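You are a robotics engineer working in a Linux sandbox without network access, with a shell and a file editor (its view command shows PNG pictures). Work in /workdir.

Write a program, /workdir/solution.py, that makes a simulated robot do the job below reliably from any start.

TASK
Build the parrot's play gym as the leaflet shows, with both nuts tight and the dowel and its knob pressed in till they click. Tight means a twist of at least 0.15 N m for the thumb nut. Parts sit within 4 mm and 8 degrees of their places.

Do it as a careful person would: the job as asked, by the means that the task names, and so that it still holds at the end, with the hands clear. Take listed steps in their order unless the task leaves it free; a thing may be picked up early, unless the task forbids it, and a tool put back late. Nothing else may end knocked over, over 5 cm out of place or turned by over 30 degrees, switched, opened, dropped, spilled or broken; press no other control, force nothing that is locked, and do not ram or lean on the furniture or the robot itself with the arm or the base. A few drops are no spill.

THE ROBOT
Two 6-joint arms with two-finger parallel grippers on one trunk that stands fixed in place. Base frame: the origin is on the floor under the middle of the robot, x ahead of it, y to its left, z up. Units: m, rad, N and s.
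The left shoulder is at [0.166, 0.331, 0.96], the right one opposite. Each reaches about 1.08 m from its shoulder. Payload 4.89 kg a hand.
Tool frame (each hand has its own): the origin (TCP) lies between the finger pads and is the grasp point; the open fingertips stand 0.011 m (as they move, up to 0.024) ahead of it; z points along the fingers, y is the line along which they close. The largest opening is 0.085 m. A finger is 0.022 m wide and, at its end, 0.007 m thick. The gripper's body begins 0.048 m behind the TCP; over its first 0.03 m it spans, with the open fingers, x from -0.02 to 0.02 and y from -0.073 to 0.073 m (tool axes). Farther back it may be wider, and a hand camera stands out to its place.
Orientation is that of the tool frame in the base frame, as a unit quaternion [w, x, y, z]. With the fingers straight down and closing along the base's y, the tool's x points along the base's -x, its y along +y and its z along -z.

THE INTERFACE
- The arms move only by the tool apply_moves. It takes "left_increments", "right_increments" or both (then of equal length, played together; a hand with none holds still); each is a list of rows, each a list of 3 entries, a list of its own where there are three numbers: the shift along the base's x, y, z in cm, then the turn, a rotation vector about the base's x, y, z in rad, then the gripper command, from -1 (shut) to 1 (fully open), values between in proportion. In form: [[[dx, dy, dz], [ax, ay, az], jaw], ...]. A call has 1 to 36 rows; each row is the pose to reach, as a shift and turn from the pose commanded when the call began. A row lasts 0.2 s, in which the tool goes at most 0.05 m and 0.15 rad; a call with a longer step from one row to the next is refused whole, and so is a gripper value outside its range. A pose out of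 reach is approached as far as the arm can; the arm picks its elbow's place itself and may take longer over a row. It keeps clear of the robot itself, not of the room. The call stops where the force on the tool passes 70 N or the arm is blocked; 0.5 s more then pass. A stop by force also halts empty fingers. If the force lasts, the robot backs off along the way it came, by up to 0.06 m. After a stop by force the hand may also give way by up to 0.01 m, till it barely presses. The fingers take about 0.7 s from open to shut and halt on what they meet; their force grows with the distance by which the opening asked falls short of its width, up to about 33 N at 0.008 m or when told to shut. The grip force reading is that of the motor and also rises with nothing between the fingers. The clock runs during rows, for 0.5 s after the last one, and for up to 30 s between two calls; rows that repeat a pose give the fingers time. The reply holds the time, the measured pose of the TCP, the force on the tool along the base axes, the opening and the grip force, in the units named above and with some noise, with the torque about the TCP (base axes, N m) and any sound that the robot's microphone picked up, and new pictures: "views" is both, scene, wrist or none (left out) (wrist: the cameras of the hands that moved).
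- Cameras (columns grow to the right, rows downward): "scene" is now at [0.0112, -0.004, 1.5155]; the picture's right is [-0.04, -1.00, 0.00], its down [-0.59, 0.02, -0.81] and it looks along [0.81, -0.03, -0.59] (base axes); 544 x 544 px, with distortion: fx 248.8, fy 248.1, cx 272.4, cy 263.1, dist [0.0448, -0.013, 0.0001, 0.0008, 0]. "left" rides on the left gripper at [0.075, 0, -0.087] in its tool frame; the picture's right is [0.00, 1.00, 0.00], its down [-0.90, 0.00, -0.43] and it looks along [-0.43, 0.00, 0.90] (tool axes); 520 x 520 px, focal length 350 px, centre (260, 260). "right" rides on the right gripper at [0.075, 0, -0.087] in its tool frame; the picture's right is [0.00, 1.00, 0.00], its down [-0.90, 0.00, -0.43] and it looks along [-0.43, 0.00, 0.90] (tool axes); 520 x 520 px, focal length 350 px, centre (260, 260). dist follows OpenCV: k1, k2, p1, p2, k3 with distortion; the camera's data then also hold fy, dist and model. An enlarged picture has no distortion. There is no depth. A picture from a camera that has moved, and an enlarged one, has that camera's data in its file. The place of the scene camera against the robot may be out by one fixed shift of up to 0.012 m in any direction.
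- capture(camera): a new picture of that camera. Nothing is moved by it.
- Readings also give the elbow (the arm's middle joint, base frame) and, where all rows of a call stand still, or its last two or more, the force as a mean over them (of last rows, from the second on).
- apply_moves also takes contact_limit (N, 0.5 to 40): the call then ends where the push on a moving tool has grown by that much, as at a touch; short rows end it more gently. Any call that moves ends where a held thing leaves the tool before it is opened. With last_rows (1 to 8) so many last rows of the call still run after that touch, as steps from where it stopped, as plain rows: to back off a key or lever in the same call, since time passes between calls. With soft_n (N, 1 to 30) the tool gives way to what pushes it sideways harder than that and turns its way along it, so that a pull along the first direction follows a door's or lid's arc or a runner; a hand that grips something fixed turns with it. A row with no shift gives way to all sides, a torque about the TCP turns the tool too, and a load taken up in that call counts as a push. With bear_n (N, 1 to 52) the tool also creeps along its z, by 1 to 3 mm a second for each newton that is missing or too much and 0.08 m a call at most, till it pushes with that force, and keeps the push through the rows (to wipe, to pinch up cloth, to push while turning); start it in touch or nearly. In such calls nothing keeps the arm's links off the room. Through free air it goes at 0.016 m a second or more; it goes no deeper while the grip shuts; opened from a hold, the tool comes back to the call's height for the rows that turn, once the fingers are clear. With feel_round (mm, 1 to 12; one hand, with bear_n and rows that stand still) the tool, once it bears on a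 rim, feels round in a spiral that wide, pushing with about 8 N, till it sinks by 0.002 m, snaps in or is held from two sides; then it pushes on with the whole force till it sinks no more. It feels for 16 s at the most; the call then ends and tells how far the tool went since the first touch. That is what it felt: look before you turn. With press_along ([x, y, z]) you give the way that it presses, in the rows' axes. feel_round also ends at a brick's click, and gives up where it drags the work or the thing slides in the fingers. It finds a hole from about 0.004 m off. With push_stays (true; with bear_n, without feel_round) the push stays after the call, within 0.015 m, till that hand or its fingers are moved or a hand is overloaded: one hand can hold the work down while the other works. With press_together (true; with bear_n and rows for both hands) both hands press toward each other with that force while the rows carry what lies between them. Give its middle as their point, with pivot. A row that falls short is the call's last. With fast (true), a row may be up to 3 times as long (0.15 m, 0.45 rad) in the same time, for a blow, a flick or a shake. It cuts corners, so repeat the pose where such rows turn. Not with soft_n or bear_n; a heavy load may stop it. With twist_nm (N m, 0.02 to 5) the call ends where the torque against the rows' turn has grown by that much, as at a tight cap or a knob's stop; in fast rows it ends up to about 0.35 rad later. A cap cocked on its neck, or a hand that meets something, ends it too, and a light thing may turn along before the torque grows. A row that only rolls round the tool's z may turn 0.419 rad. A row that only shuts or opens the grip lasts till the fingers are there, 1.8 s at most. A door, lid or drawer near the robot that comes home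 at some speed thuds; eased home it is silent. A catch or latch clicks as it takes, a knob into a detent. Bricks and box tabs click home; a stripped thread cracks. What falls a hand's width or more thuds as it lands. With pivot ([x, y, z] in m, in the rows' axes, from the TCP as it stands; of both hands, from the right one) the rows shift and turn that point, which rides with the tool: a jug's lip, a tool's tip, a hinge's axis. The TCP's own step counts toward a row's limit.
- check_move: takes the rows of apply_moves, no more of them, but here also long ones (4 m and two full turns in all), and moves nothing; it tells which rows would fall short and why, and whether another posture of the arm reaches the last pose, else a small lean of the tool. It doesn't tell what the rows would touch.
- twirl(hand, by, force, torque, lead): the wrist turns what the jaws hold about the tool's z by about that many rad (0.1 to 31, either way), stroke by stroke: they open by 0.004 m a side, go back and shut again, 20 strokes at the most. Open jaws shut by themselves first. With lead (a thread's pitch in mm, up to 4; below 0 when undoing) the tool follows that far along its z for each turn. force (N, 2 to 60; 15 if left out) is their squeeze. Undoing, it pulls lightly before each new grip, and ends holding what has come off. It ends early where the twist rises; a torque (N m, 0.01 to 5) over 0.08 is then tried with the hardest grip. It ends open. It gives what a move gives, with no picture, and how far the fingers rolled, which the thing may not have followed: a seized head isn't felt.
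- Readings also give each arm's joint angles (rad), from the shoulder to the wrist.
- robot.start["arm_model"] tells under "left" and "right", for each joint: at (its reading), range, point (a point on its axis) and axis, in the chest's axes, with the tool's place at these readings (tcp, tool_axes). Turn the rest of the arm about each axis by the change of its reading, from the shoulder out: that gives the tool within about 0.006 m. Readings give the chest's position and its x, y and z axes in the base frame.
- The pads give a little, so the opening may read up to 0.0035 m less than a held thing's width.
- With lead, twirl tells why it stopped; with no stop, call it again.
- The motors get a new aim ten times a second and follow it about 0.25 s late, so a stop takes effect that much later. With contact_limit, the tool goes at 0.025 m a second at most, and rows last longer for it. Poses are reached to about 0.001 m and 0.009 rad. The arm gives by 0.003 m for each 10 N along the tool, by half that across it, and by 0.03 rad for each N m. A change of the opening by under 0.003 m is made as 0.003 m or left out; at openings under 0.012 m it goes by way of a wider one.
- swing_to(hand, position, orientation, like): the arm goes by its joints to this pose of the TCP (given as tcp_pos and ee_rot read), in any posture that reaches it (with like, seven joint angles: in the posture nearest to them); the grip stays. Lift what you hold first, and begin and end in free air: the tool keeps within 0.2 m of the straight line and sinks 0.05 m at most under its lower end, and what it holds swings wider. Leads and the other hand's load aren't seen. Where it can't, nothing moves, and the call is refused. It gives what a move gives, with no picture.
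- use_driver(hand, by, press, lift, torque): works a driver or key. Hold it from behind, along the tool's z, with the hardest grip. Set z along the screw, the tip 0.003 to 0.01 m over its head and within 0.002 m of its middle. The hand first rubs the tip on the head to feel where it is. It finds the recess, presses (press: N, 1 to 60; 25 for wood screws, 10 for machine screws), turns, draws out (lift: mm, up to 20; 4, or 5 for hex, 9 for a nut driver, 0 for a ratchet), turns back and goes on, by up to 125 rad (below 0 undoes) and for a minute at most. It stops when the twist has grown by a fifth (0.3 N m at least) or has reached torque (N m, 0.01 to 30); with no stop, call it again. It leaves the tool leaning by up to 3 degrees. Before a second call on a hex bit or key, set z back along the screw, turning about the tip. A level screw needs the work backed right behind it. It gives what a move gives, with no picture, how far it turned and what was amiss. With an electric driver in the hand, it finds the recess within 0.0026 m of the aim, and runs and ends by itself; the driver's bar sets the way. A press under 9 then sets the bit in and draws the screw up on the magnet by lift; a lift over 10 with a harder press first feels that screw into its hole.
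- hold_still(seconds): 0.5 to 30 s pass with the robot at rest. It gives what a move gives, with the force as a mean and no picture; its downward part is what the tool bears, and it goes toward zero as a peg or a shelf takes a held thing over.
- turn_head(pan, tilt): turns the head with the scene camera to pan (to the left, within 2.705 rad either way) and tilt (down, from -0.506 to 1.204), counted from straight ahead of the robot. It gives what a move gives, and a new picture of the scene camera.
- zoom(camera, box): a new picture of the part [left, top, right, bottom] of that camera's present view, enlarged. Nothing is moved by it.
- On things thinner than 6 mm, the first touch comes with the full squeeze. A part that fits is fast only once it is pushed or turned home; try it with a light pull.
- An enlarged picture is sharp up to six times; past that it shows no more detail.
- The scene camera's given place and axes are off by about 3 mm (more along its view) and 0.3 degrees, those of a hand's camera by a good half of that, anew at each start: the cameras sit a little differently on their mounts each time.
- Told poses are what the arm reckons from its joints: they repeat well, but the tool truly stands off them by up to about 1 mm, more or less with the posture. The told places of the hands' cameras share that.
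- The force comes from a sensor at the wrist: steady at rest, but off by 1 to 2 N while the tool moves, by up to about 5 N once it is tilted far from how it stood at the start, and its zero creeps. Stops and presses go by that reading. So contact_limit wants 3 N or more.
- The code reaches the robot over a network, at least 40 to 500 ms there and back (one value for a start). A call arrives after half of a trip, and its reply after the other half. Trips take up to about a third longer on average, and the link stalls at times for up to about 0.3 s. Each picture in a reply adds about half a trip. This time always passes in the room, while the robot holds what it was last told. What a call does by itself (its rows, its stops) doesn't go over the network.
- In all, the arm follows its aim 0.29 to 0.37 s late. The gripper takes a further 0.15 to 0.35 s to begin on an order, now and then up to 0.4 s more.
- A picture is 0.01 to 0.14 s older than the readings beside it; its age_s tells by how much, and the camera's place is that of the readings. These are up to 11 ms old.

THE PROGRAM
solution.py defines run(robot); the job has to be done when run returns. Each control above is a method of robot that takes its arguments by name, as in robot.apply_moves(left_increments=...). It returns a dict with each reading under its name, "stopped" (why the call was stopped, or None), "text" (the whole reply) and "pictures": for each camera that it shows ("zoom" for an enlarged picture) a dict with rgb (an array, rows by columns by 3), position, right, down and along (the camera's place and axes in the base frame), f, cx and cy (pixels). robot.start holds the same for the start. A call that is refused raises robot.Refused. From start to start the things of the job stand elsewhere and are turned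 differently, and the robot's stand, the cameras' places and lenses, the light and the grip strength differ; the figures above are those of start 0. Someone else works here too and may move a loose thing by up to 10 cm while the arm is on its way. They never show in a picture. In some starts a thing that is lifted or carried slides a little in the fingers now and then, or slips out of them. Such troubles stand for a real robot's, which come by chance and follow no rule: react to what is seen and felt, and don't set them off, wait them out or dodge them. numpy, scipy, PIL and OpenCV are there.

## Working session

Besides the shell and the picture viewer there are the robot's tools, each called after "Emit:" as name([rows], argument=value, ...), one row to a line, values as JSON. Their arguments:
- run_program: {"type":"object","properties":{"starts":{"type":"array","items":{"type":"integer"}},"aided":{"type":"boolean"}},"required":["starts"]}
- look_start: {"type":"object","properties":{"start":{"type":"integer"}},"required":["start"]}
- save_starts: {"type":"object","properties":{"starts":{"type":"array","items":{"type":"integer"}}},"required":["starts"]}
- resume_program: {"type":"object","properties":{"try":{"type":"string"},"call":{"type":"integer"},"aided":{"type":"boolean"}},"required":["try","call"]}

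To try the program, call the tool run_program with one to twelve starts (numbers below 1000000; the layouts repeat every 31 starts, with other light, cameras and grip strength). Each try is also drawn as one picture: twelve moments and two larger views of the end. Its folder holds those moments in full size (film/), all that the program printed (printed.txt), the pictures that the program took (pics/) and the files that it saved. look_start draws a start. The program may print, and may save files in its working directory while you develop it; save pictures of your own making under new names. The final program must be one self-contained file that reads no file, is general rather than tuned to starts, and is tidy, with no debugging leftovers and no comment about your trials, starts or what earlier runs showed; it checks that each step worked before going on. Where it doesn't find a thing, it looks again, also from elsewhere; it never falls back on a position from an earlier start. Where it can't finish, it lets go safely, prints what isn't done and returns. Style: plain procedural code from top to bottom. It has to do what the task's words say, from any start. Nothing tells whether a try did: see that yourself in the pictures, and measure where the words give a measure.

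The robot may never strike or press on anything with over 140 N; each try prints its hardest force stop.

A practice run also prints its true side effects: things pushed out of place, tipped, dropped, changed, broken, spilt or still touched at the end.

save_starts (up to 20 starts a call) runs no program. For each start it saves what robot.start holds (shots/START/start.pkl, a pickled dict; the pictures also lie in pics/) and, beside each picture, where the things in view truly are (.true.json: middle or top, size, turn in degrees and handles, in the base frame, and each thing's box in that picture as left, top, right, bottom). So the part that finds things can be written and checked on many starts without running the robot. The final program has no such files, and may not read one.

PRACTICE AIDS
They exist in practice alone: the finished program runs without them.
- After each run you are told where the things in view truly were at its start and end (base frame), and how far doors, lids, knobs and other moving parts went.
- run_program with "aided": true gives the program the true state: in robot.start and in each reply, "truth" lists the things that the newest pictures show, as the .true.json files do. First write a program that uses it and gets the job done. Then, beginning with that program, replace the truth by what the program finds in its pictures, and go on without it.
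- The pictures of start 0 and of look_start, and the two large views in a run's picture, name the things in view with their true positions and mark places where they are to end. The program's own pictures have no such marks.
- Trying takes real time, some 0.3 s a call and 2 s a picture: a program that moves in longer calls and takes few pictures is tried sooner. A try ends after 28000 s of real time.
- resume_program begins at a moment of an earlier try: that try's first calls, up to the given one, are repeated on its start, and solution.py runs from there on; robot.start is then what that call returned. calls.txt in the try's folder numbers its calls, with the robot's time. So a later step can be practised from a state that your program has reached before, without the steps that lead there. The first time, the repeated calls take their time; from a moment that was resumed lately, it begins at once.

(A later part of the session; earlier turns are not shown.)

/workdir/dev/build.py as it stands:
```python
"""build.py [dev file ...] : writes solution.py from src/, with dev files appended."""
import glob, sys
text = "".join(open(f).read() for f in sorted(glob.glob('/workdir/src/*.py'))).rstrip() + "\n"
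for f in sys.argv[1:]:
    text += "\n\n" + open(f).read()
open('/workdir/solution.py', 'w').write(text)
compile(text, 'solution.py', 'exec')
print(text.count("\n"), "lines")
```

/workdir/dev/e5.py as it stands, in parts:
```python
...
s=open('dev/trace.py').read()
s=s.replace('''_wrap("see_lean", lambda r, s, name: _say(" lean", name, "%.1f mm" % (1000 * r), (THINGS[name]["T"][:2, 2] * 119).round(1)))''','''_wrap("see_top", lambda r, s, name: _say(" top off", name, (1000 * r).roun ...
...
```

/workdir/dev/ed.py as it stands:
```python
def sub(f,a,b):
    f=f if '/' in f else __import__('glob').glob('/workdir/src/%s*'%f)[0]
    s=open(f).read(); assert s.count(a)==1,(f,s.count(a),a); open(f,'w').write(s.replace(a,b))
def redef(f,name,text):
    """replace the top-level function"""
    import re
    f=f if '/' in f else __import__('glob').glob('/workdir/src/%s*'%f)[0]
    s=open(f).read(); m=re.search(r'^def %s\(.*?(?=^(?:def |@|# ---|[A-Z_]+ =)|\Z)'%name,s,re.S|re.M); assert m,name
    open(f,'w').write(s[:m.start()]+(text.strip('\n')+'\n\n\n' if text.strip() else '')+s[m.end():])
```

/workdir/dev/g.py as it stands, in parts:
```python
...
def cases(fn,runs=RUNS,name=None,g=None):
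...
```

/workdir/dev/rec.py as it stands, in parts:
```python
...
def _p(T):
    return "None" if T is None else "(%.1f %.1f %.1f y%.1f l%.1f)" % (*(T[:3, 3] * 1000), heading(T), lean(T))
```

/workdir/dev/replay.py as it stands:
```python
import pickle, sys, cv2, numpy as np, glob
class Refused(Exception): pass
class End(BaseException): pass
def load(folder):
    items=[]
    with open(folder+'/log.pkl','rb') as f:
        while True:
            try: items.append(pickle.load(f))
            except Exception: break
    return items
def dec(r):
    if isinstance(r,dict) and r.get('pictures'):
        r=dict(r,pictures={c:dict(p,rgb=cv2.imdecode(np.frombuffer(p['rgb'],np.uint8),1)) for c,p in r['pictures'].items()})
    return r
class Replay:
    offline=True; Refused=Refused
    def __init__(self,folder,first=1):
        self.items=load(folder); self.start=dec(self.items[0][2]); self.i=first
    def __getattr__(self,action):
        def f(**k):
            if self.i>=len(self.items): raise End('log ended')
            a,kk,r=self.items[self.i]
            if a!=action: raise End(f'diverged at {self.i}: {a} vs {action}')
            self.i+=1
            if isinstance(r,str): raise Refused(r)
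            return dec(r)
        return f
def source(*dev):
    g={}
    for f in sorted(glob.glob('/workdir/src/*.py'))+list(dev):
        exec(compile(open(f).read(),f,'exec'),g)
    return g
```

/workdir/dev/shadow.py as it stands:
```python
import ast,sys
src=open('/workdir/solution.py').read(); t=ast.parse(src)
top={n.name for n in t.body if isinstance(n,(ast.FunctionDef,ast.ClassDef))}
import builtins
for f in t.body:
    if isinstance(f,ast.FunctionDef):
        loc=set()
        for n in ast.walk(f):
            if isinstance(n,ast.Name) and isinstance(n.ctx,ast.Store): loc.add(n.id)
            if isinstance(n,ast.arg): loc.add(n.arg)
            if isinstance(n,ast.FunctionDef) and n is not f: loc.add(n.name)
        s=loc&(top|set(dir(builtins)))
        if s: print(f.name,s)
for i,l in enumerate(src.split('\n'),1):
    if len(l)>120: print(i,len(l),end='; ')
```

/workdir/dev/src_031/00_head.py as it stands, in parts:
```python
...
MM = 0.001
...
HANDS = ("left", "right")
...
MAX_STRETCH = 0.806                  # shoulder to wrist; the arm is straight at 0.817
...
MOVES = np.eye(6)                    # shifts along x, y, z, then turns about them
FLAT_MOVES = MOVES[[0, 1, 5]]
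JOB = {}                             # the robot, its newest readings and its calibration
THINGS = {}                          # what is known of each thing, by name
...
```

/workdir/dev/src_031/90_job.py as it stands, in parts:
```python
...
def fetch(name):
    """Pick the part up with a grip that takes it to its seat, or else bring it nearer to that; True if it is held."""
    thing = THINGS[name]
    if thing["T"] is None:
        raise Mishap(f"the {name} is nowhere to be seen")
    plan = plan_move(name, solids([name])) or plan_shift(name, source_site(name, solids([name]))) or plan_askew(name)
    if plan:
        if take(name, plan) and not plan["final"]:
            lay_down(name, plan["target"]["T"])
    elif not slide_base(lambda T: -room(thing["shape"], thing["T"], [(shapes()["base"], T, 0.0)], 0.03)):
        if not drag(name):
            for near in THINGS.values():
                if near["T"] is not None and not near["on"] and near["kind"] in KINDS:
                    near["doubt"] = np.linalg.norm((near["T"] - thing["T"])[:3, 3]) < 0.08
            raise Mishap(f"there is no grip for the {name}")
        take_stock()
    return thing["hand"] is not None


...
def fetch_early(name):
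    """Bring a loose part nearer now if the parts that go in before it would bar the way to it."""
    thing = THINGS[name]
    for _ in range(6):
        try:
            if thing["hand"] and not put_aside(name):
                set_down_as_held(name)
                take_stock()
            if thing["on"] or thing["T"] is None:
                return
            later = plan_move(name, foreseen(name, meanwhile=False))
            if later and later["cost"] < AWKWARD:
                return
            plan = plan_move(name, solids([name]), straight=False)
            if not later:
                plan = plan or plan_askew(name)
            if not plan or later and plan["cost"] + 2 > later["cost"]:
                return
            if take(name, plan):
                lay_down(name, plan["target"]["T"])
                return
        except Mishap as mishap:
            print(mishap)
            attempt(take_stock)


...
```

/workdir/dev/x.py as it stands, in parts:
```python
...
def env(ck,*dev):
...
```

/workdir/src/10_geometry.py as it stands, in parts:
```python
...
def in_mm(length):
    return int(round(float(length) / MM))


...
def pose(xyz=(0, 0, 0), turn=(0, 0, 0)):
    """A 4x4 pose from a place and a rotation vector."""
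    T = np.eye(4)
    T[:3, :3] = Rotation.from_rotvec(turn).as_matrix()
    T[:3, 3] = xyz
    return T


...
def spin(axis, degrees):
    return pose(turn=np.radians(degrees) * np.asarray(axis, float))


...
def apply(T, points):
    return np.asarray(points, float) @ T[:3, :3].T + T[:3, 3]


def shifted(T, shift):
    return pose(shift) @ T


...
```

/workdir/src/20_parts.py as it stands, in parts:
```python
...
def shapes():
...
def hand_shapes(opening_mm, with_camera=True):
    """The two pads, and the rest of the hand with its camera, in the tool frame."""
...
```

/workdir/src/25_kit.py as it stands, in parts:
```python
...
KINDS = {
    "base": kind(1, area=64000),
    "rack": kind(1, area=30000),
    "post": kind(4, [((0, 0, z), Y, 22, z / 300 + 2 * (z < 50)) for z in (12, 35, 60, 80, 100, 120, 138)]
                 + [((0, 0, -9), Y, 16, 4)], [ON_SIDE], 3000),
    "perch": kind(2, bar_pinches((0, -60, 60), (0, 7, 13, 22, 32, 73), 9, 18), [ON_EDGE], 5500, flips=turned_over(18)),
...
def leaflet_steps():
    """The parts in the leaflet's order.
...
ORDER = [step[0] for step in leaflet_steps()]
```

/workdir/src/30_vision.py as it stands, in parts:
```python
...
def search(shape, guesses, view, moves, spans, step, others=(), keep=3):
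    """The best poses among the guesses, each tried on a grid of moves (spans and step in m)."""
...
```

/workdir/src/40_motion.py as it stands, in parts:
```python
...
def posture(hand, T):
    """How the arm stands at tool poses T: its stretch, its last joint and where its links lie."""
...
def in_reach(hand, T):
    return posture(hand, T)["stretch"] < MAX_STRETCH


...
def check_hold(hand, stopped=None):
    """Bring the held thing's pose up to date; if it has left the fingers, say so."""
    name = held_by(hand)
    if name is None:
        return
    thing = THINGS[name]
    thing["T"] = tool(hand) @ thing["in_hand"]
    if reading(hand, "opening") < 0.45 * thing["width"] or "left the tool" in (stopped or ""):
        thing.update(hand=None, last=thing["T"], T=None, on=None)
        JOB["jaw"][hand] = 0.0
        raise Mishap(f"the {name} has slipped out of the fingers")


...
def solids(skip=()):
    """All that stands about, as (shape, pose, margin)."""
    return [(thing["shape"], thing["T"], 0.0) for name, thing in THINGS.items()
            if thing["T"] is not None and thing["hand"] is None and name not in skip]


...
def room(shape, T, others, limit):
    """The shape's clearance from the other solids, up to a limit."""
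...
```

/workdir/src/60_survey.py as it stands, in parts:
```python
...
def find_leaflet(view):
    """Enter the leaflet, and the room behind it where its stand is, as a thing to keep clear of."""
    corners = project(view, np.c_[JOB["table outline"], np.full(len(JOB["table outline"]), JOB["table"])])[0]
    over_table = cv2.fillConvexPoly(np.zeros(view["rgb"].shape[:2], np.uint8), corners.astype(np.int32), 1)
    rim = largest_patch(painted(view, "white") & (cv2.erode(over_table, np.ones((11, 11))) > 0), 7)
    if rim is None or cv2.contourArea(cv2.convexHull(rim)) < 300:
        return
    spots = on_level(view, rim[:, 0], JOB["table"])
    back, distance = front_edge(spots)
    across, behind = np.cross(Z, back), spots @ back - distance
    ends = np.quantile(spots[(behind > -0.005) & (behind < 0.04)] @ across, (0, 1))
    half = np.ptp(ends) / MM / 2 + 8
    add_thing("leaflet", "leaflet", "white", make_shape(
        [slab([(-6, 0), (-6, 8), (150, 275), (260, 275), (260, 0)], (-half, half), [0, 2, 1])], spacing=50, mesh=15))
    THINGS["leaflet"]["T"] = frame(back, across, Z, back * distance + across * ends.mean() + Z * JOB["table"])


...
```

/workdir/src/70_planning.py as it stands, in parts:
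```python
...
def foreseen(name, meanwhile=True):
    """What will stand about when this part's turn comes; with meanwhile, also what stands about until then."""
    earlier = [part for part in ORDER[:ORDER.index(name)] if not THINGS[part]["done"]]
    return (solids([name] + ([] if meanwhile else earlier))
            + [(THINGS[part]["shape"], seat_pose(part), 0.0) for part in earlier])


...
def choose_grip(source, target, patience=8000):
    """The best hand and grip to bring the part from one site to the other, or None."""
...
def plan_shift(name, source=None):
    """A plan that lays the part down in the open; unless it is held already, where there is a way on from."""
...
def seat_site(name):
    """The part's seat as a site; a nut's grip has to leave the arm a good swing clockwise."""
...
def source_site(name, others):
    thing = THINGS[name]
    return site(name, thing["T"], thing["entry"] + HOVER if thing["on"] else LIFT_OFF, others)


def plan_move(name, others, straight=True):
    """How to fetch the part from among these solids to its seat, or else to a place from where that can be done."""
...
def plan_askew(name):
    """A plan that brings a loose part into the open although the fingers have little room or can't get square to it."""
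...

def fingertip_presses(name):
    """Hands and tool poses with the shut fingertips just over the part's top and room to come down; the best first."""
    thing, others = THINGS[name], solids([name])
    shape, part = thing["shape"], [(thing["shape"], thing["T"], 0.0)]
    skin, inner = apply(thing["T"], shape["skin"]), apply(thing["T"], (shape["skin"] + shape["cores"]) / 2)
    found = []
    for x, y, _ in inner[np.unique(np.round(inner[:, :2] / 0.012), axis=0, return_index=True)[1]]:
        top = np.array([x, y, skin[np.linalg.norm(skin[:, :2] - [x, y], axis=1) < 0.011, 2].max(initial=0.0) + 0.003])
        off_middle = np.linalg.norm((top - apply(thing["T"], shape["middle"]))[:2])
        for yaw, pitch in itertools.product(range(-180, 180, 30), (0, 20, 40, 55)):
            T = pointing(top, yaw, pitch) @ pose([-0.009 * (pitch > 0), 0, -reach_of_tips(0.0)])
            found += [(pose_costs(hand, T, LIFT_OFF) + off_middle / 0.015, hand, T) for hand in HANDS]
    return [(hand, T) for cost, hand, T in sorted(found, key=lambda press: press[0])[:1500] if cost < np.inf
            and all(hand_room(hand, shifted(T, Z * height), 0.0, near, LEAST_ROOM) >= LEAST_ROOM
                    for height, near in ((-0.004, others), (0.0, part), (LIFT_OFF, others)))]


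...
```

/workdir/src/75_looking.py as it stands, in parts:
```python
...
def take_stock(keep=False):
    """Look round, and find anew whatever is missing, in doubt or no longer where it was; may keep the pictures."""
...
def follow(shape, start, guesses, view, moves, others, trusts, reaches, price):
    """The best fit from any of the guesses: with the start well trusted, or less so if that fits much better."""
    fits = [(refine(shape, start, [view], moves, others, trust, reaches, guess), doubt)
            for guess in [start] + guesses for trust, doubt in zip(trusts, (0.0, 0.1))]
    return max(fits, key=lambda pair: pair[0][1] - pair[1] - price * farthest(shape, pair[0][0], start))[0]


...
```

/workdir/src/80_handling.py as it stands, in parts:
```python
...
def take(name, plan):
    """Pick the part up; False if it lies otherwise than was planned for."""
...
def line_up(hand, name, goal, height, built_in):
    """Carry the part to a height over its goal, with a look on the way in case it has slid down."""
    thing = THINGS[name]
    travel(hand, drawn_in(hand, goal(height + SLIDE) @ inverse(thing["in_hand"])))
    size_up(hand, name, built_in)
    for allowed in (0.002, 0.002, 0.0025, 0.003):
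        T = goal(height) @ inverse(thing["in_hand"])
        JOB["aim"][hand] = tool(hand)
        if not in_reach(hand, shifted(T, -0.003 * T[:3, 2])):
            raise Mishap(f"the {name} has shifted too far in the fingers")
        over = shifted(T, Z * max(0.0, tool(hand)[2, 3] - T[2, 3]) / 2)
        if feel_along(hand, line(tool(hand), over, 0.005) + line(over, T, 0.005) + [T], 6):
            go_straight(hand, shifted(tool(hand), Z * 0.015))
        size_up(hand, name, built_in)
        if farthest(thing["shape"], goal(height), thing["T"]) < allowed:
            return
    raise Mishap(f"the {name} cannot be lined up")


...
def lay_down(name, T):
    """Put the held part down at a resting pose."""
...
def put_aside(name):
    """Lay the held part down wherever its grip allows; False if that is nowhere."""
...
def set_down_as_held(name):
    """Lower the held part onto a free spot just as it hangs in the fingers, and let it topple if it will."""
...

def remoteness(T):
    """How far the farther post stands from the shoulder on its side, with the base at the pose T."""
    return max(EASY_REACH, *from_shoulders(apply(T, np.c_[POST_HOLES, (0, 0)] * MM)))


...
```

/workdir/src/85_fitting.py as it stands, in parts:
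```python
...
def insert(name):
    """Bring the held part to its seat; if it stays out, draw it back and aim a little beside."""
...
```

View /workdir/dev/a.png

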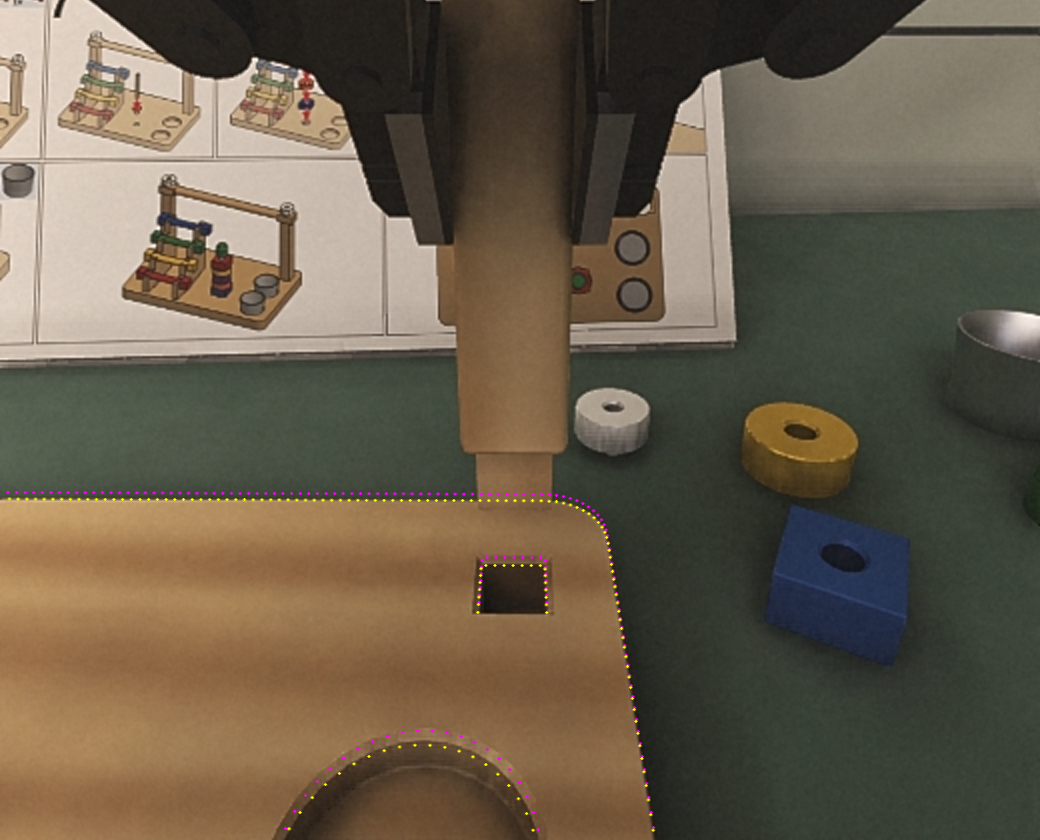

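```bash
cd /workdir; cat dev/stat_in.py | head -30; grep -c "bear 1[02]" runs/031_start*/trace.txt | tr '\n' ' '; grep -h -B3 "feel_round" runs/031_start*/trace.txt | grep -e feel_round | cut -c1-150; grep -h " base True" runs/031_start*/trace.txt | cut -c1-100 | head -40; grep -n "fit_base\|def _err" -A3 dev/trace.py | head -40
```

```text
import re,glob,sys,collections
rows=[]
for f in sorted(glob.glob('runs/0*_start*/trace.txt')):
    run=int(f.split('/')[1][:3])
    if run<int(sys.argv[1]): continue
    L=open(f).read().split('\n'); name=None; ih=bs=''; plan=''
    for i,l in enumerate(L):
        m=re.search(r'\] plan (?:EARLY |SHIFT )?(.*?) (left|right) c(.*)',l)
        if m: name=m.group(1); plan=m.group(3); stage='STAGE' in l
        if ' in hand ' in l: ih=l[l.find('ERR'):] if 'ERR' in l else ''
        if 'ERR' in l and (' base ' in l or 'cameras' in l or 'drawn near' in l): bs=l[l.find('ERR'):]
        if 'lower short' in l and name and not stage:
            seq=[re.search(r'short (-?[\d.]+)',l).group(1)]
            for l2 in L[i+1:i+9]:
                if ' bear ' in l2 and 'short' in l2: seq.append(('F' if 'feel' in l2 else 'b')+l2.split('short ')[1])
                if 'MISHAP' in l2: seq.append('X')
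                if ' plan ' in l2 or 'in hand' in l2: break
            rows.append((name.split()[-1] if 'side' not in name else 'side',f.split('/')[1],seq,ih,bs,plan.split('->')[1][:24]))
by=collections.defaultdict(list)
for r in rows: by[r[0]].append(r)
for k,v in by.items():
    odd=[r for r in v if any(s[0] in 'FX' for s in r[2]) or (len(r[2])>1 and k in sys.argv[2:])]
    print(k,len(v),'with push',sum(len(r[2])>1 for r in v),'odd',len(odd))
    for r in odd: print('    ',*r[1:])
runs/031_start76/trace.txt:4 runs/031_start77/trace.txt:2 runs/031_start78/trace.txt:1 runs/031_start79/trace.txt:2 runs/031_start80/trace.txt:5 runs/031_start81/trace.txt:2 runs/031_start82/trace.txt:3 runs/031_start83/trace.txt:3 [53 160s]  bear 12 {'feel_round': 4} d(0.6 -0.2 -14.6 | -0.3 2.5 0.0) F[0.2 0.9 2.4] T[-0.19  0.21 -0.16] o22.1 short -1.7
[61 210s]  bear 12 {'feel_round': 4} d(0.4 5.0 -6.0 | -0.3 -0.1 -0.9) F[-10.1  -5.5  11. ] T[-0.08  0.06  0.35] o22.1 short -2.3
[428 1122s]  bear 12 {'feel_round': 4} d(-3.5 -1.5 -9.5 | 1.0 -2.4 0.3) F[-0.9 -0.4 -0.2] T[ 0.11 -0.08  0.04] o11.9 short -1.1
[47 144s]  bear 12 {'feel_round': 4} d(0.9 0.1 -14.1 | -0.9 1.9 -0.0) F[ 0.4 -0.1 -0.7] T[ 0.02 -0.02  0.  ] o22.1 short -1.2
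[56 163s]  base True d(-0.8 -0.3 0.0 | 0.0 0.0 -0.1) ERR(-1.1 -0.2 0.5 t0)
[69 195s]  base True d(0.8 -0.2 0.0 | 0.0 0.0 -0.1) ERR(-0.3 -0.4 0.5 t0)
[209 568s]  base True d(-0.1 1.2 0.0 | 0.0 0.0 -0.0) ERR(-0.4 0.8 0.5 t0)
[327 879s]  base True d(0.5 -1.0 0.0 | 0.0 0.0 -0.1) ERR(0.1 -0.5 0.5 t0)
[346 922s]  base True d(0.7 0.7 0.0 | 0.0 0.0 -0.0) ERR(0.9 -0.3 0.5 t0)
[355 940s]  base True d(-1.3 -1.4 0.0 | 0.0 0.0 0.0) ERR(-0.2 -1.8 0.5 t0)
[368 970s]  base True d(0.1 1.2 0.0 | 0.0 0.0 -0.0) ERR(-0.1 -0.6 0.5 t0)
[445 1148s]  base True d(1.1 0.8 0.0 | 0.0 0.0 0.1) ERR(1.4 0.2 0.5 t0)
[454 1166s]  base True d(-1.6 -0.1 0.0 | 0.0 0.0 -0.1) ERR(-0.2 0.1 0.5 t0)
[499 1271s]  base True d(0.2 0.4 0.0 | 0.0 0.0 -0.2) ERR(-0.0 0.4 0.5 t0)
[614 1539s]  base True d(0.9 0.2 0.0 | 0.0 0.0 0.0) ERR(0.3 0.2 0.5 t0)
[363 1024s]  base True d(-0.2 -1.1 0.0 | 0.0 0.0 0.0) ERR(-0.5 -1.5 0.1 t0)
[375 1048s]  base True d(0.1 1.2 0.0 | 0.0 0.0 -0.1) ERR(-0.4 -0.3 0.1 t0)
[471 1269s]  base True d(0.8 -0.3 -0.0 | 0.0 0.0 -0.2) ERR(-0.0 -0.6 0.1 t0)
[471 1269s]  base True d(0.7 -0.4 0.0 | 0.0 0.0 -0.2) ERR(0.3 -0.5 0.1 t0)
[535 1434s]  base True d(0.5 -0.4 0.0 | 0.0 0.0 -0.2) ERR(-0.8 -0.3 0.1 t0)
[45 137s]  base True d(-0.8 0.3 0.0 | 0.0 0.0 -0.0) ERR(-1.1 0.4 0.1 t0)
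[102 261s]  base True d(-1.0 0.0 0.0 | 0.0 0.0 0.1) ERR(-1.2 0.1 0.1 t0)
[203 518s]  base True d(1.2 -0.7 0.0 | 0.0 0.0 0.0) ERR(0.4 0.0 0.1 t0)
[289 768s]  base True d(-1.1 -0.1 0.0 | 0.0 0.0 -0.0) ERR(-0.8 0.0 0.1 t0)
[318 827s]  base True d(-1.1 -1.3 0.0 | 0.0 0.0 0.1) ERR(-1.4 -1.2 0.1 t0)
[330 849s]  base True d(0.4 1.1 0.0 | 0.0 0.0 -0.0) ERR(-1.0 -0.1 0.1 t0)
[433 1088s]  base True d(1.3 -0.5 0.0 | 0.0 0.0 0.1) ERR(0.2 -0.3 0.1 t0)
[433 1088s]  base True d(1.0 -0.3 0.0 | 0.0 0.0 -0.1) ERR(0.9 -0.5 0.1 t0)
[433 1088s]  base True d(-0.9 0.3 0.0 | 0.0 0.0 0.1) ERR(-0.0 -0.2 0.1 t0)
[496 1243s]  base True d(0.8 -0.3 0.0 | 0.0 0.0 0.1) ERR(-0.2 0.4 0.1 t0)
[568 1401s]  base True d(-0.8 -0.3 0.0 | 0.0 0.0 0.1) ERR(0.0 -0.2 0.1 t0)
[608 1488s]  base True d(0.7 -0.6 0.0 | 0.0 0.0 -0.0) ERR(0.9 -0.4 0.1 t0)
[218 555s]  base True d(1.0 0.5 -0.0 | 0.0 0.0 -0.3) ERR(0.8 0.4 0.2 t0)
[344 906s]  base True d(-0.4 -1.1 0.0 | 0.0 0.0 0.0) ERR(0.1 -1.7 0.2 t0)
[365 948s]  base True d(0.2 1.3 0.0 | 0.0 0.0 0.0) ERR(-0.5 -0.1 0.2 t0)
[506 1278s]  base True d(0.5 -0.4 0.0 | 0.0 0.0 -0.2) ERR(0.2 -0.4 0.2 t0)
[65 216s]  base True d(-1.2 3.9 0.0 | 0.0 0.0 -0.1) ERR(-0.0 0.6 0.6 t0)
[78 252s]  base True d(-1.1 -0.0 0.0 | 0.0 0.0 0.1) ERR(-1.1 0.6 0.6 t0)
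[433 1135s]  base True d(0.7 0.4 0.0 | 0.0 0.0 -0.0) ERR(-0.3 0.6 0.6 t0)
[598 1563s]  base True d(0.8 -0.0 0.0 | 0.0 0.0 0.0) ERR(0.5 0.7 0.6 t0)
[42 137s]  base True d(-1.0 -0.2 0.0 | 0.0 0.0 -0.1) ERR(-2.0 -1.0 -0.2 t0)
[51 164s]  base True d(2.1 0.1 0.0 | 0.0 0.0 0.1) ERR(0.2 -0.9 -0.2 t0)
[64 200s]  base True d(-0.9 -0.1 0.0 | 0.0 0.0 -0.0) ERR(-0.7 -1.0 -0.2 t0)
[196 607s]  base True d(1.7 0.2 0.0 | 0.0 0.0 0.0) ERR(0.6 -0.6 -0.2 t0)
61:_wrap("fit_base", lambda r, s, *a: (not r or gap_between(s, THINGS["base"]["T"]) > 0.02) and _say(" base", r, _d(s, THINGS["base"]["T"]), _true("base")), lambda *a: THINGS["base"]["T"])
62-_wrap("fit_mate", lambda r, s, view, name, *a, **k: (gap_between(s, THINGS[name]["T"]) > 0.07 or name == 'dowel' and s is not THINGS[name]['T']) and _say(" mate", name, _d(s, THINGS[name]["T"]), "lean %.2f" % lean(THINGS[name]["T"])), lambda view, name, *a, **k: THINGS[name]["T"])
63-def _force(hand): return "F%s T%s o%.1f" % (reading(hand, "wrist_force").round(1), reading(hand, "wrist_torque").round(2), reading(hand, "opening") * 1000)
64-_wrap("lower", lambda r, s, hand, name, *a: _say(" lower short %.1f" % (r * 1000), "dF", (reading(hand, "wrist_force") - s).round(1), "stopped" if JOB["reading"]["stopped"] else "-"), lambda hand, *a: reading(hand, "wrist_force"))
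```

```bash
cd /workdir; grep -n "def _true" -A22 dev/trace.py; cat > dev/b4.py <<'E'
"""collect size_up cases from a replay"""
import sys; sys.path.insert(0,'dev')
from replay import *
import copy,os
folder=sys.argv[1]
g={'_CFG':{}}
for f in sorted(glob.glob('/workdir/dev/src_031/*.py')): exec(compile(open(f).read(),f,'exec'),g)
R=Replay(folder); cases=[]
f0=g['fit_base']
def fit_base(view,held=()):
    a,k,r=R.items[R.i-1]
    T=g['THINGS']; hand=view['camera']; name=g['held_by'](hand) if held else None
    cases.append(dict(n=R.i-1,name=name,part=None if name is None else T[name]['T'].copy(),seat=None if name is None else g['seat_pose'](name),
        start=T['base']['T'].copy(),truth=r.get('truth'),
        view={k:(cv2.imencode('.png',v)[1] if k=='rgb' else v) for k,v in view.items() if k in ('camera','rgb','f','told','centre','T','tool')},
        opening=float(g['reading'](hand,'opening')),
        others=[(t['kind'],t['T'].copy()) for n,t in T.items() if t['T'] is not None and t['hand'] is None and n not in ('base','leaflet')]))
    return f0(view,held)
g['fit_base']=fit_base
try: g['run'](R)
except End as e: print(e)
os.makedirs('dev/cases',exist_ok=True); pickle.dump(cases,open('dev/cases/'+os.path.basename(folder)+'.pkl','wb')); print(folder,len(cases))
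E
(for s in 76 77 78 79; do OMP_NUM_THREADS=1 python dev/b4.py runs/031_start$s; done) > /tmp/o1 2>&1 & (for s in 80 81 82 83; do OMP_NUM_THREADS=1 python dev/b4.py runs/031_start$s; done;  OMP_NUM_THREADS=1 python dev/b4.py runs/033_start84) > /tmp/o2 2>&1; wait; cat /tmp/o1 /tmp/o2 | grep -v "^the "
```

```text
48:def _true(name):
49-    """believed less true (aided tries)"""
50-    t = THINGS[name]
51-    if not JOB.get("truth") or t["T"] is None: return ""
52-    c = [u for u in JOB["truth"] if u["name"] == _NM.get(t["kind"]) or (t["kind"] not in _NM and (t["colour"] in u["name"] or t["kind"] in ("dowel", "knob")) and (t["kind"] in u["name"] or t["kind"] == "hexagon"))]
53-    if not c: return "true?"
54-    m = apply(t["T"], t["shape"]["middle"])
55-    u = min(c, key=lambda u: np.linalg.norm(m - u["centre"]))
56-    return "ERR(%.1f %.1f %.1f t%s)" % (*((m - u["centre"]) * 1000), u["tilt"])
57-_LAST = {}
58-_wrap("likeliest", lambda r, s, fits: _LAST.update(fits=fits))
59-_wrap("likeness", lambda r, s, name, *a, **k: _LAST.setdefault("like", []).append((name, *r)))
60-_wrap("fit_in_hand", lambda r, s, view, name: _say(" in hand", " ".join("%.2f" % f[1] for f in _LAST["fits"]), _d(s, THINGS[name]["T"]), _true(name)), lambda view, name: view["tool"] @ THINGS[name]["in_hand"])
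61-_wrap("fit_base", lambda r, s, *a: (not r or gap_between(s, THINGS["base"]["T"]) > 0.02) and _say(" base", r, _d(s, THINGS["base"]["T"]), _true("base")), lambda *a: THINGS["base"]["T"])
62-_wrap("fit_mate", lambda r, s, view, name, *a, **k: (gap_between(s, THINGS[name]["T"]) > 0.07 or name == 'dowel' and s is not THINGS[name]['T']) and _say(" mate", name, _d(s, THINGS[name]["T"]), "lean %.2f" % lean(THINGS[name]["T"])), lambda view, name, *a, **k: THINGS[name]["T"])
63-def _force(hand): return "F%s T%s o%.1f" % (reading(hand, "wrist_force").round(1), reading(hand, "wrist_torque").round(2), reading(hand, "opening") * 1000)
64-_wrap("lower", lambda r, s, hand, name, *a: _say(" lower short %.1f" % (r * 1000), "dF", (reading(hand, "wrist_force") - s).round(1), "stopped" if JOB["reading"]["stopped"] else "-"), lambda hand, *a: reading(hand, "wrist_force"))
65-_wrap("take", lambda r, s, name, plan: _say(" take", r, _force(plan["hand"])))
66-def _insp(r, s, view, name):
67-    fits = [f[1:] for f in _LAST["like"]]
68-    T, sc = max(fits, key=lambda f: f[1] + 0.05 * (f is fits[0]))
69-    _say(" inspect", name, r, "%.2f (rival %.2f)" % (sc, max([0] + [f[1] for f in fits if abs(f[0][2, 3] - T[2, 3]) > 0.002])), _d(seat_pose(name), T), _true(name))
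70-_wrap("inspect", _insp, lambda *a: _LAST.update(like=[]))
Still running in the background as job /tmp/bash_jobs.1000/e89850960fac (pid 5176).
```

```bash
cd /workdir; cat /tmp/o1 /tmp/o2 | grep -v "^the " | tr '\n' ';'; cat > dev/b5.py <<'E'
import sys; sys.path.insert(0,'dev')
from replay import *
g=source(); globals().update(g)
NM={'post':'perch post','perch':'long perch','side':'ladder side','cup':'feed cup'}
JOB.update(table=0.74)
steps={s[0]:s for s in leaflet_steps()}
def variant(view,start,others,kind):
    shape=shapes()['base']; trust=np.array([0.4*MM,0.4*MM,0.002])
    guesses=view.setdefault('g',None) or search(shape,[start],view,FLAT_MOVES,(0.009,0.009,0.004),1.5*MM,others); view['g']=guesses
    moves=FLAT_MOVES; trusts=(trust,6*trust)
    if kind:
        moves=MOVES[[0,1,5,2]]; trusts=[np.r_[t,kind*MM] for t in trusts]
    T,share,count=follow(shape,start,guesses,view,moves,others,trusts,(4,2.5,1.5,0.8,0.5),10)
    return shifted(T,Z*(start-T)[2,3]) if count>=60 and share>0.5 else start
rows=[]
for f in sorted(glob.glob('dev/cases/*.pkl')):
    cs=pickle.load(open(f,'rb')); T0=cs[0]['start']; c0=None
    for k,c in enumerate(cs):
        b=[u for u in c['truth'] or [] if u['name']=='play gym base']
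        if not b: continue
        cen=np.array(b[0]['centre']); c0=cen if c0 is None else c0
        if np.linalg.norm(cen-c0)>0.0012: break
        if not c['name'] or k+1<len(cs) and cs[k+1]['name']==c['name']: continue
        _,kd,col,seat,mates,_=steps[c['name']]
        if mates or kd=='dowel': continue
        true=T0.copy(); true[:2,3]=cen[:2]
        sh=shapes()[kd]; m=apply(c['part'],sh['middle'])
        us=[u for u in c['truth'] if u['name']==NM[kd]]
        u=min(us,key=lambda u:np.linalg.norm(m-u['centre'])) if us else None
        if u is None or np.linalg.norm(m-u['centre'])>0.01: continue
        ep=(m-u['centre'])[:2]
        v=dict(c['view']); v['rgb']=cv2.imdecode(v['rgb'],1)
        pads,body=hand_shapes(in_mm(c['opening']),False); v['before']=[(pads,v['tool'],1.2*MM),(body,v['tool'],1.5*MM)]
        others=[(shapes()[kk],T,0.0) for kk,T in c['others']]+[(sh,c['part'],MM)]
        p=np.array(seat)*MM; out=[]
        start=true.copy(); start[:2,3]=T0[:2,3]
        for kind in (None,0,0.4,0.8,1.5):
            T=start if kind is None else variant(v,variant(v,start,others,kind),others,kind)
            out.append(((apply(T,p)-apply(true,p))[:2]-ep)*1000)
        rows.append((f[-6:-4],c['name'],np.array(out)))
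pickle.dump(rows,open('/tmp/rows.pkl','wb'))
for grp in ('right post','left post','side','cup',''):
    a=np.array([r[2] for r in rows if grp in r[1]])
    print(grp,len(a),'mean',a.mean(0).round(1).tolist(),'rms',np.sqrt((a**2).sum(2).mean(0)).round(2),'max',np.linalg.norm(a,axis=2).max(0).round(1))
E
OMP_NUM_THREADS=1 python dev/b5.py
```

```text
The play gym is built.;runs/031_start76 69;The play gym is built.;runs/031_start77 67;The play gym is built.;runs/031_start78 64;The play gym is built.;runs/031_start79 65;The play gym is built.;runs/031_start80 63;The play gym is built.;runs/031_start81 64;The play gym is built.;runs/031_start82 67;The play gym is built.;runs/031_start83 67;there is no grip for the left nut;log ended;runs/033_start84 11;right post 9 mean [[-0.6, 0.0], [-1.1, 0.1], [-0.8, 0.0], [-0.7, -0.0], [-0.6, -0.0]] rms [1.42 1.52 1.3  1.25 1.25] max [3.1 2.7 2.8 2.8 2.8]
left post 7 mean [[0.2, -0.3], [-0.2, -0.4], [-0.2, -0.4], [-0.1, -0.4], [-0.1, -0.4]] rms [0.82 0.95 0.95 0.94 0.93] max [1.2 1.4 1.4 1.3 1.3]
side 8 mean [[0.2, 0.1], [0.5, -0.2], [0.6, -0.1], [0.8, -0.0], [0.8, 0.0]] rms [0.89 1.01 1.06 1.24 1.32] max [1.4 1.6 1.8 2.  2.2]
cup 4 mean [[0.2, 0.0], [0.3, 0.1], [0.0, 0.1], [0.1, 0.1], [0.1, 0.1]] rms [0.86 1.03 0.91 0.92 0.92] max [1.  1.3 1.  1.  1. ]
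 28 mean [[-0.0, -0.0], [-0.2, -0.1], [-0.1, -0.1], [-0.0, -0.1], [0.1, -0.1]] rms [1.07 1.19 1.1  1.13 1.16] max [3.1 2.7 2.8 2.8 2.8]
```

```bash
cd /workdir; cat > /tmp/e4.py <<'E'
import sys; sys.path.insert(0,'/workdir/dev')
from ed import *
sub('60','half = np.ptp(ends) / MM / 2 + 8','half = np.ptp(ends) / MM / 2 + 2')
sub('80','''        if not in_reach(hand, shifted(T, -0.003 * T[:3, 2])):''','''        if posture(hand, T)["stretch"] > MAX_STRETCH + 0.003:''')
sub('70','''def fingertip_presses(name):''','''def loose_near(name, distance):
    """The other loose parts that lie within a distance of this one, the nearest first."""
    thing = THINGS[name]
    apart = {part: room(thing["shape"], thing["T"], [(THINGS[part]["shape"], THINGS[part]["T"], 0.0)], distance)
             for part in ORDER if part != name and THINGS[part]["T"] is not None and not THINGS[part]["on"]}
    return [part for part in sorted(apart, key=apart.get) if apart[part] < distance]


def plan_clearing(name):
    """A plan that lays a loose neighbour down elsewhere, if it is such neighbours that bar the way; or None."""
    near = loose_near(name, 0.06)
    source = source_site(name, solids([name, *near]))
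    for part in near if near and choose_grip(source, source, 800) else ():
        plan = plan_shift(part, source_site(part, solids([part])))
        if plan:
            return plan
    return None


def fingertip_presses(name):''')
sub('80','''def remoteness(T):''','''def empty_hands(but=None):
    """Lay down whatever is held, but for one part."""
    for name in map(held_by, HANDS):
        if name not in (None, but) and not put_aside(name):
            set_down_as_held(name)
            take_stock()


def carry_out(plan):
    """Pick up the part that the plan is for, and lay it down unless it is bound for its seat; False if not taken."""
    name = plan["source"]["name"]
    if not take(name, plan):
        return False
    if not plan["final"]:
        lay_down(name, plan["target"]["T"])
    return True


def remoteness(T):''')
sub('90','''    plan = plan_move(name, solids([name])) or plan_shift(name, source_site(name, solids([name]))) or plan_askew(name)
    if plan:
        if take(name, plan) and not plan["final"]:
            lay_down(name, plan["target"]["T"])
''','''    plan = (plan_move(name, solids([name])) or plan_shift(name, source_site(name, solids([name])))
            or plan_askew(name) or plan_clearing(name))
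    if plan:
        carry_out(plan)
''')
sub('90','''            for near in THINGS.values():
                if near["T"] is not None and not near["on"] and near["kind"] in KINDS:
                    near["doubt"] = np.linalg.norm((near["T"] - thing["T"])[:3, 3]) < 0.08
''','''            for part in [name, *loose_near(name, 0.05)]:
                THINGS[part]["doubt"] = not THINGS[part]["on"]
''')
sub('90','''    thing = THINGS[name]
    if thing["hand"]:
        seat = seat_site(name)''','''    thing = THINGS[name]
    empty_hands(but=name)
    if thing["hand"]:
        seat = seat_site(name)''')
sub('90','''            if thing["hand"] and not put_aside(name):
                set_down_as_held(name)
                take_stock()
''','''            empty_hands()
''')
sub('90','''                plan = plan or plan_askew(name)
''','''                plan = plan or plan_askew(name) or plan_clearing(name)
''')
sub('90','''            if take(name, plan):
                lay_down(name, plan["target"]["T"])
                return
''','''            if carry_out(plan) and plan["source"]["name"] == name:
                return
''')
E
python /tmp/e4.py; grep -n '"plan_\|"take"\|"fetch' dev/trace.py | cut -c1-160; cat > dev/b6.py <<'E'
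from x import *
import time
g=env('runs/033_start84/ck/49.pkl'); globals().update(g); _p=g['_p']
THINGS['leaflet']['T']=pose((1.081,-0.036,0.7407))@spin(Z,-1.5)
name='left nut'
t0=time.time(); p=plan_move(name,foreseen(name,meanwhile=False)); print('later',p and (p['cost'],p['final']),time.time()-t0)
p=plan_move(name,solids([name]),straight=False); print('now',p and (p['cost'],p['final']),time.time()-t0)
# hem the nut in
THINGS['yellow wheel']['T'][:2,3]=(0.998,-0.206); THINGS['back cup']['T'][:2,3]=(0.957,-0.183); THINGS['blue block']['T'][:2,3]=(0.9,-0.25)
for k in range(4):
    t0=time.time()
    p=plan_move(name,solids([name])) or plan_shift(name,source_site(name,solids([name]))) or plan_askew(name) or plan_clearing(name)
    print(loose_near(name,0.06),p and (p['source']['name'],p['final'],_p(p['target']['T'])),time.time()-t0)
    if not p or p['source']['name']==name: break
    THINGS[p['source']['name']]['T']=p['target']['T']
E
OMP_NUM_THREADS=1 python dev/b6.py 2>&1 | tail
```

```text
38:    _say("plan", name, None if p is None else "%s c%.1f %s -> %s %s grip %s (%.0fs)" % (p["hand"], p["cost"], _desc(p["hand"], p["take"]), _desc(p["hand"], p
39:_wrap("plan_move", lambda p, s, *a, **k: JOB.get("quiet") or _plan(p, s, *a, **k), lambda *a, **k: _tm.process_time())
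40:_wrap("fetch_early", lambda p, s, name: JOB.pop("quiet"), lambda name: JOB.update(quiet=True))
41:_wrap("take", None, lambda name, plan: JOB.get("quiet") and _plan(plan, _tm.process_time(), "EARLY " + name))
42:_wrap("plan_askew", lambda p, s, name: _say("plan ASKEW", name, p and p["source"]["gap"]))
65:_wrap("take", lambda r, s, name, plan: _say(" take", r, _force(plan["hand"])))
75:_wrap("plan_drag", lambda p, s, name: _say("plan DRAG", name, _m(name, THINGS[name]["T"]), p and (p[0], _desc(p[0], p[1]), _p(p[1]), (1000 * p[2]).round()), 
76:_wrap("plan_shift", lambda p, s, name, *a: _plan(p, s, "SHIFT " + name), lambda *a: _tm.process_time())
86:for _n in ("advance", "travel", "glide", "play", "insert", "lay_down", "line_up", "make_fast", "fetch", "put_aside"): _wrap(_n, None)
later (np.float64(5.66713591755339), False) 1.9589498043060303
[49 166s] plan left nut right c5.3 t20 a15 undr s0.777 -> t20 a15 undr s0.656 STAGE(725.0 100.0 740.7 y0.0 l0.0) grip [-7. -2. 29.] (1s)
now (np.float64(5.3006412661606275), False) 2.6275973320007324
[49 166s] plan left nut None
[49 166s] plan SHIFT left nut None
[49 166s] plan ASKEW left nut None
[49 166s] plan SHIFT yellow wheel right c5.9 t30 a-42 undr s0.793 -> t30 a0 undr s0.649 STAGE(725.0 100.0 740.7 y0.0 l0.0) grip [-3.  0. 34.] (14s)
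['yellow wheel', 'back cup'] ('yellow wheel', False, '(725.0 100.0 740.7 y0.0 l0.0)') 28.28444766998291
[49 166s] plan left nut right c7.1 t20 a15 undr s0.779 -> t20 a45 undr s0.644 STAGE(675.0 150.0 740.7 y0.0 l0.0) grip [-4. -4. 30.] (1s)
['back cup'] ('left nut', False, '(675.0 150.0 740.7 y0.0 l0.0)') 1.4960169792175293
```

```bash
cd /workdir; echo '{}' > dev/cfg.json; sed -i 's|^_wrap("plan_askew".*|&\n_wrap("plan_clearing", lambda p, s, name: _say("plan CLEARING", name, p and p["source"]["name"]))|' dev/trace.py; python dev/build.py; python dev/shadow.py; python dev/build.py dev/rec.py dev/trace.py dev/t_steps.py; cp -r src dev/src_034
```

```text
2596 lines
2817 lines
```

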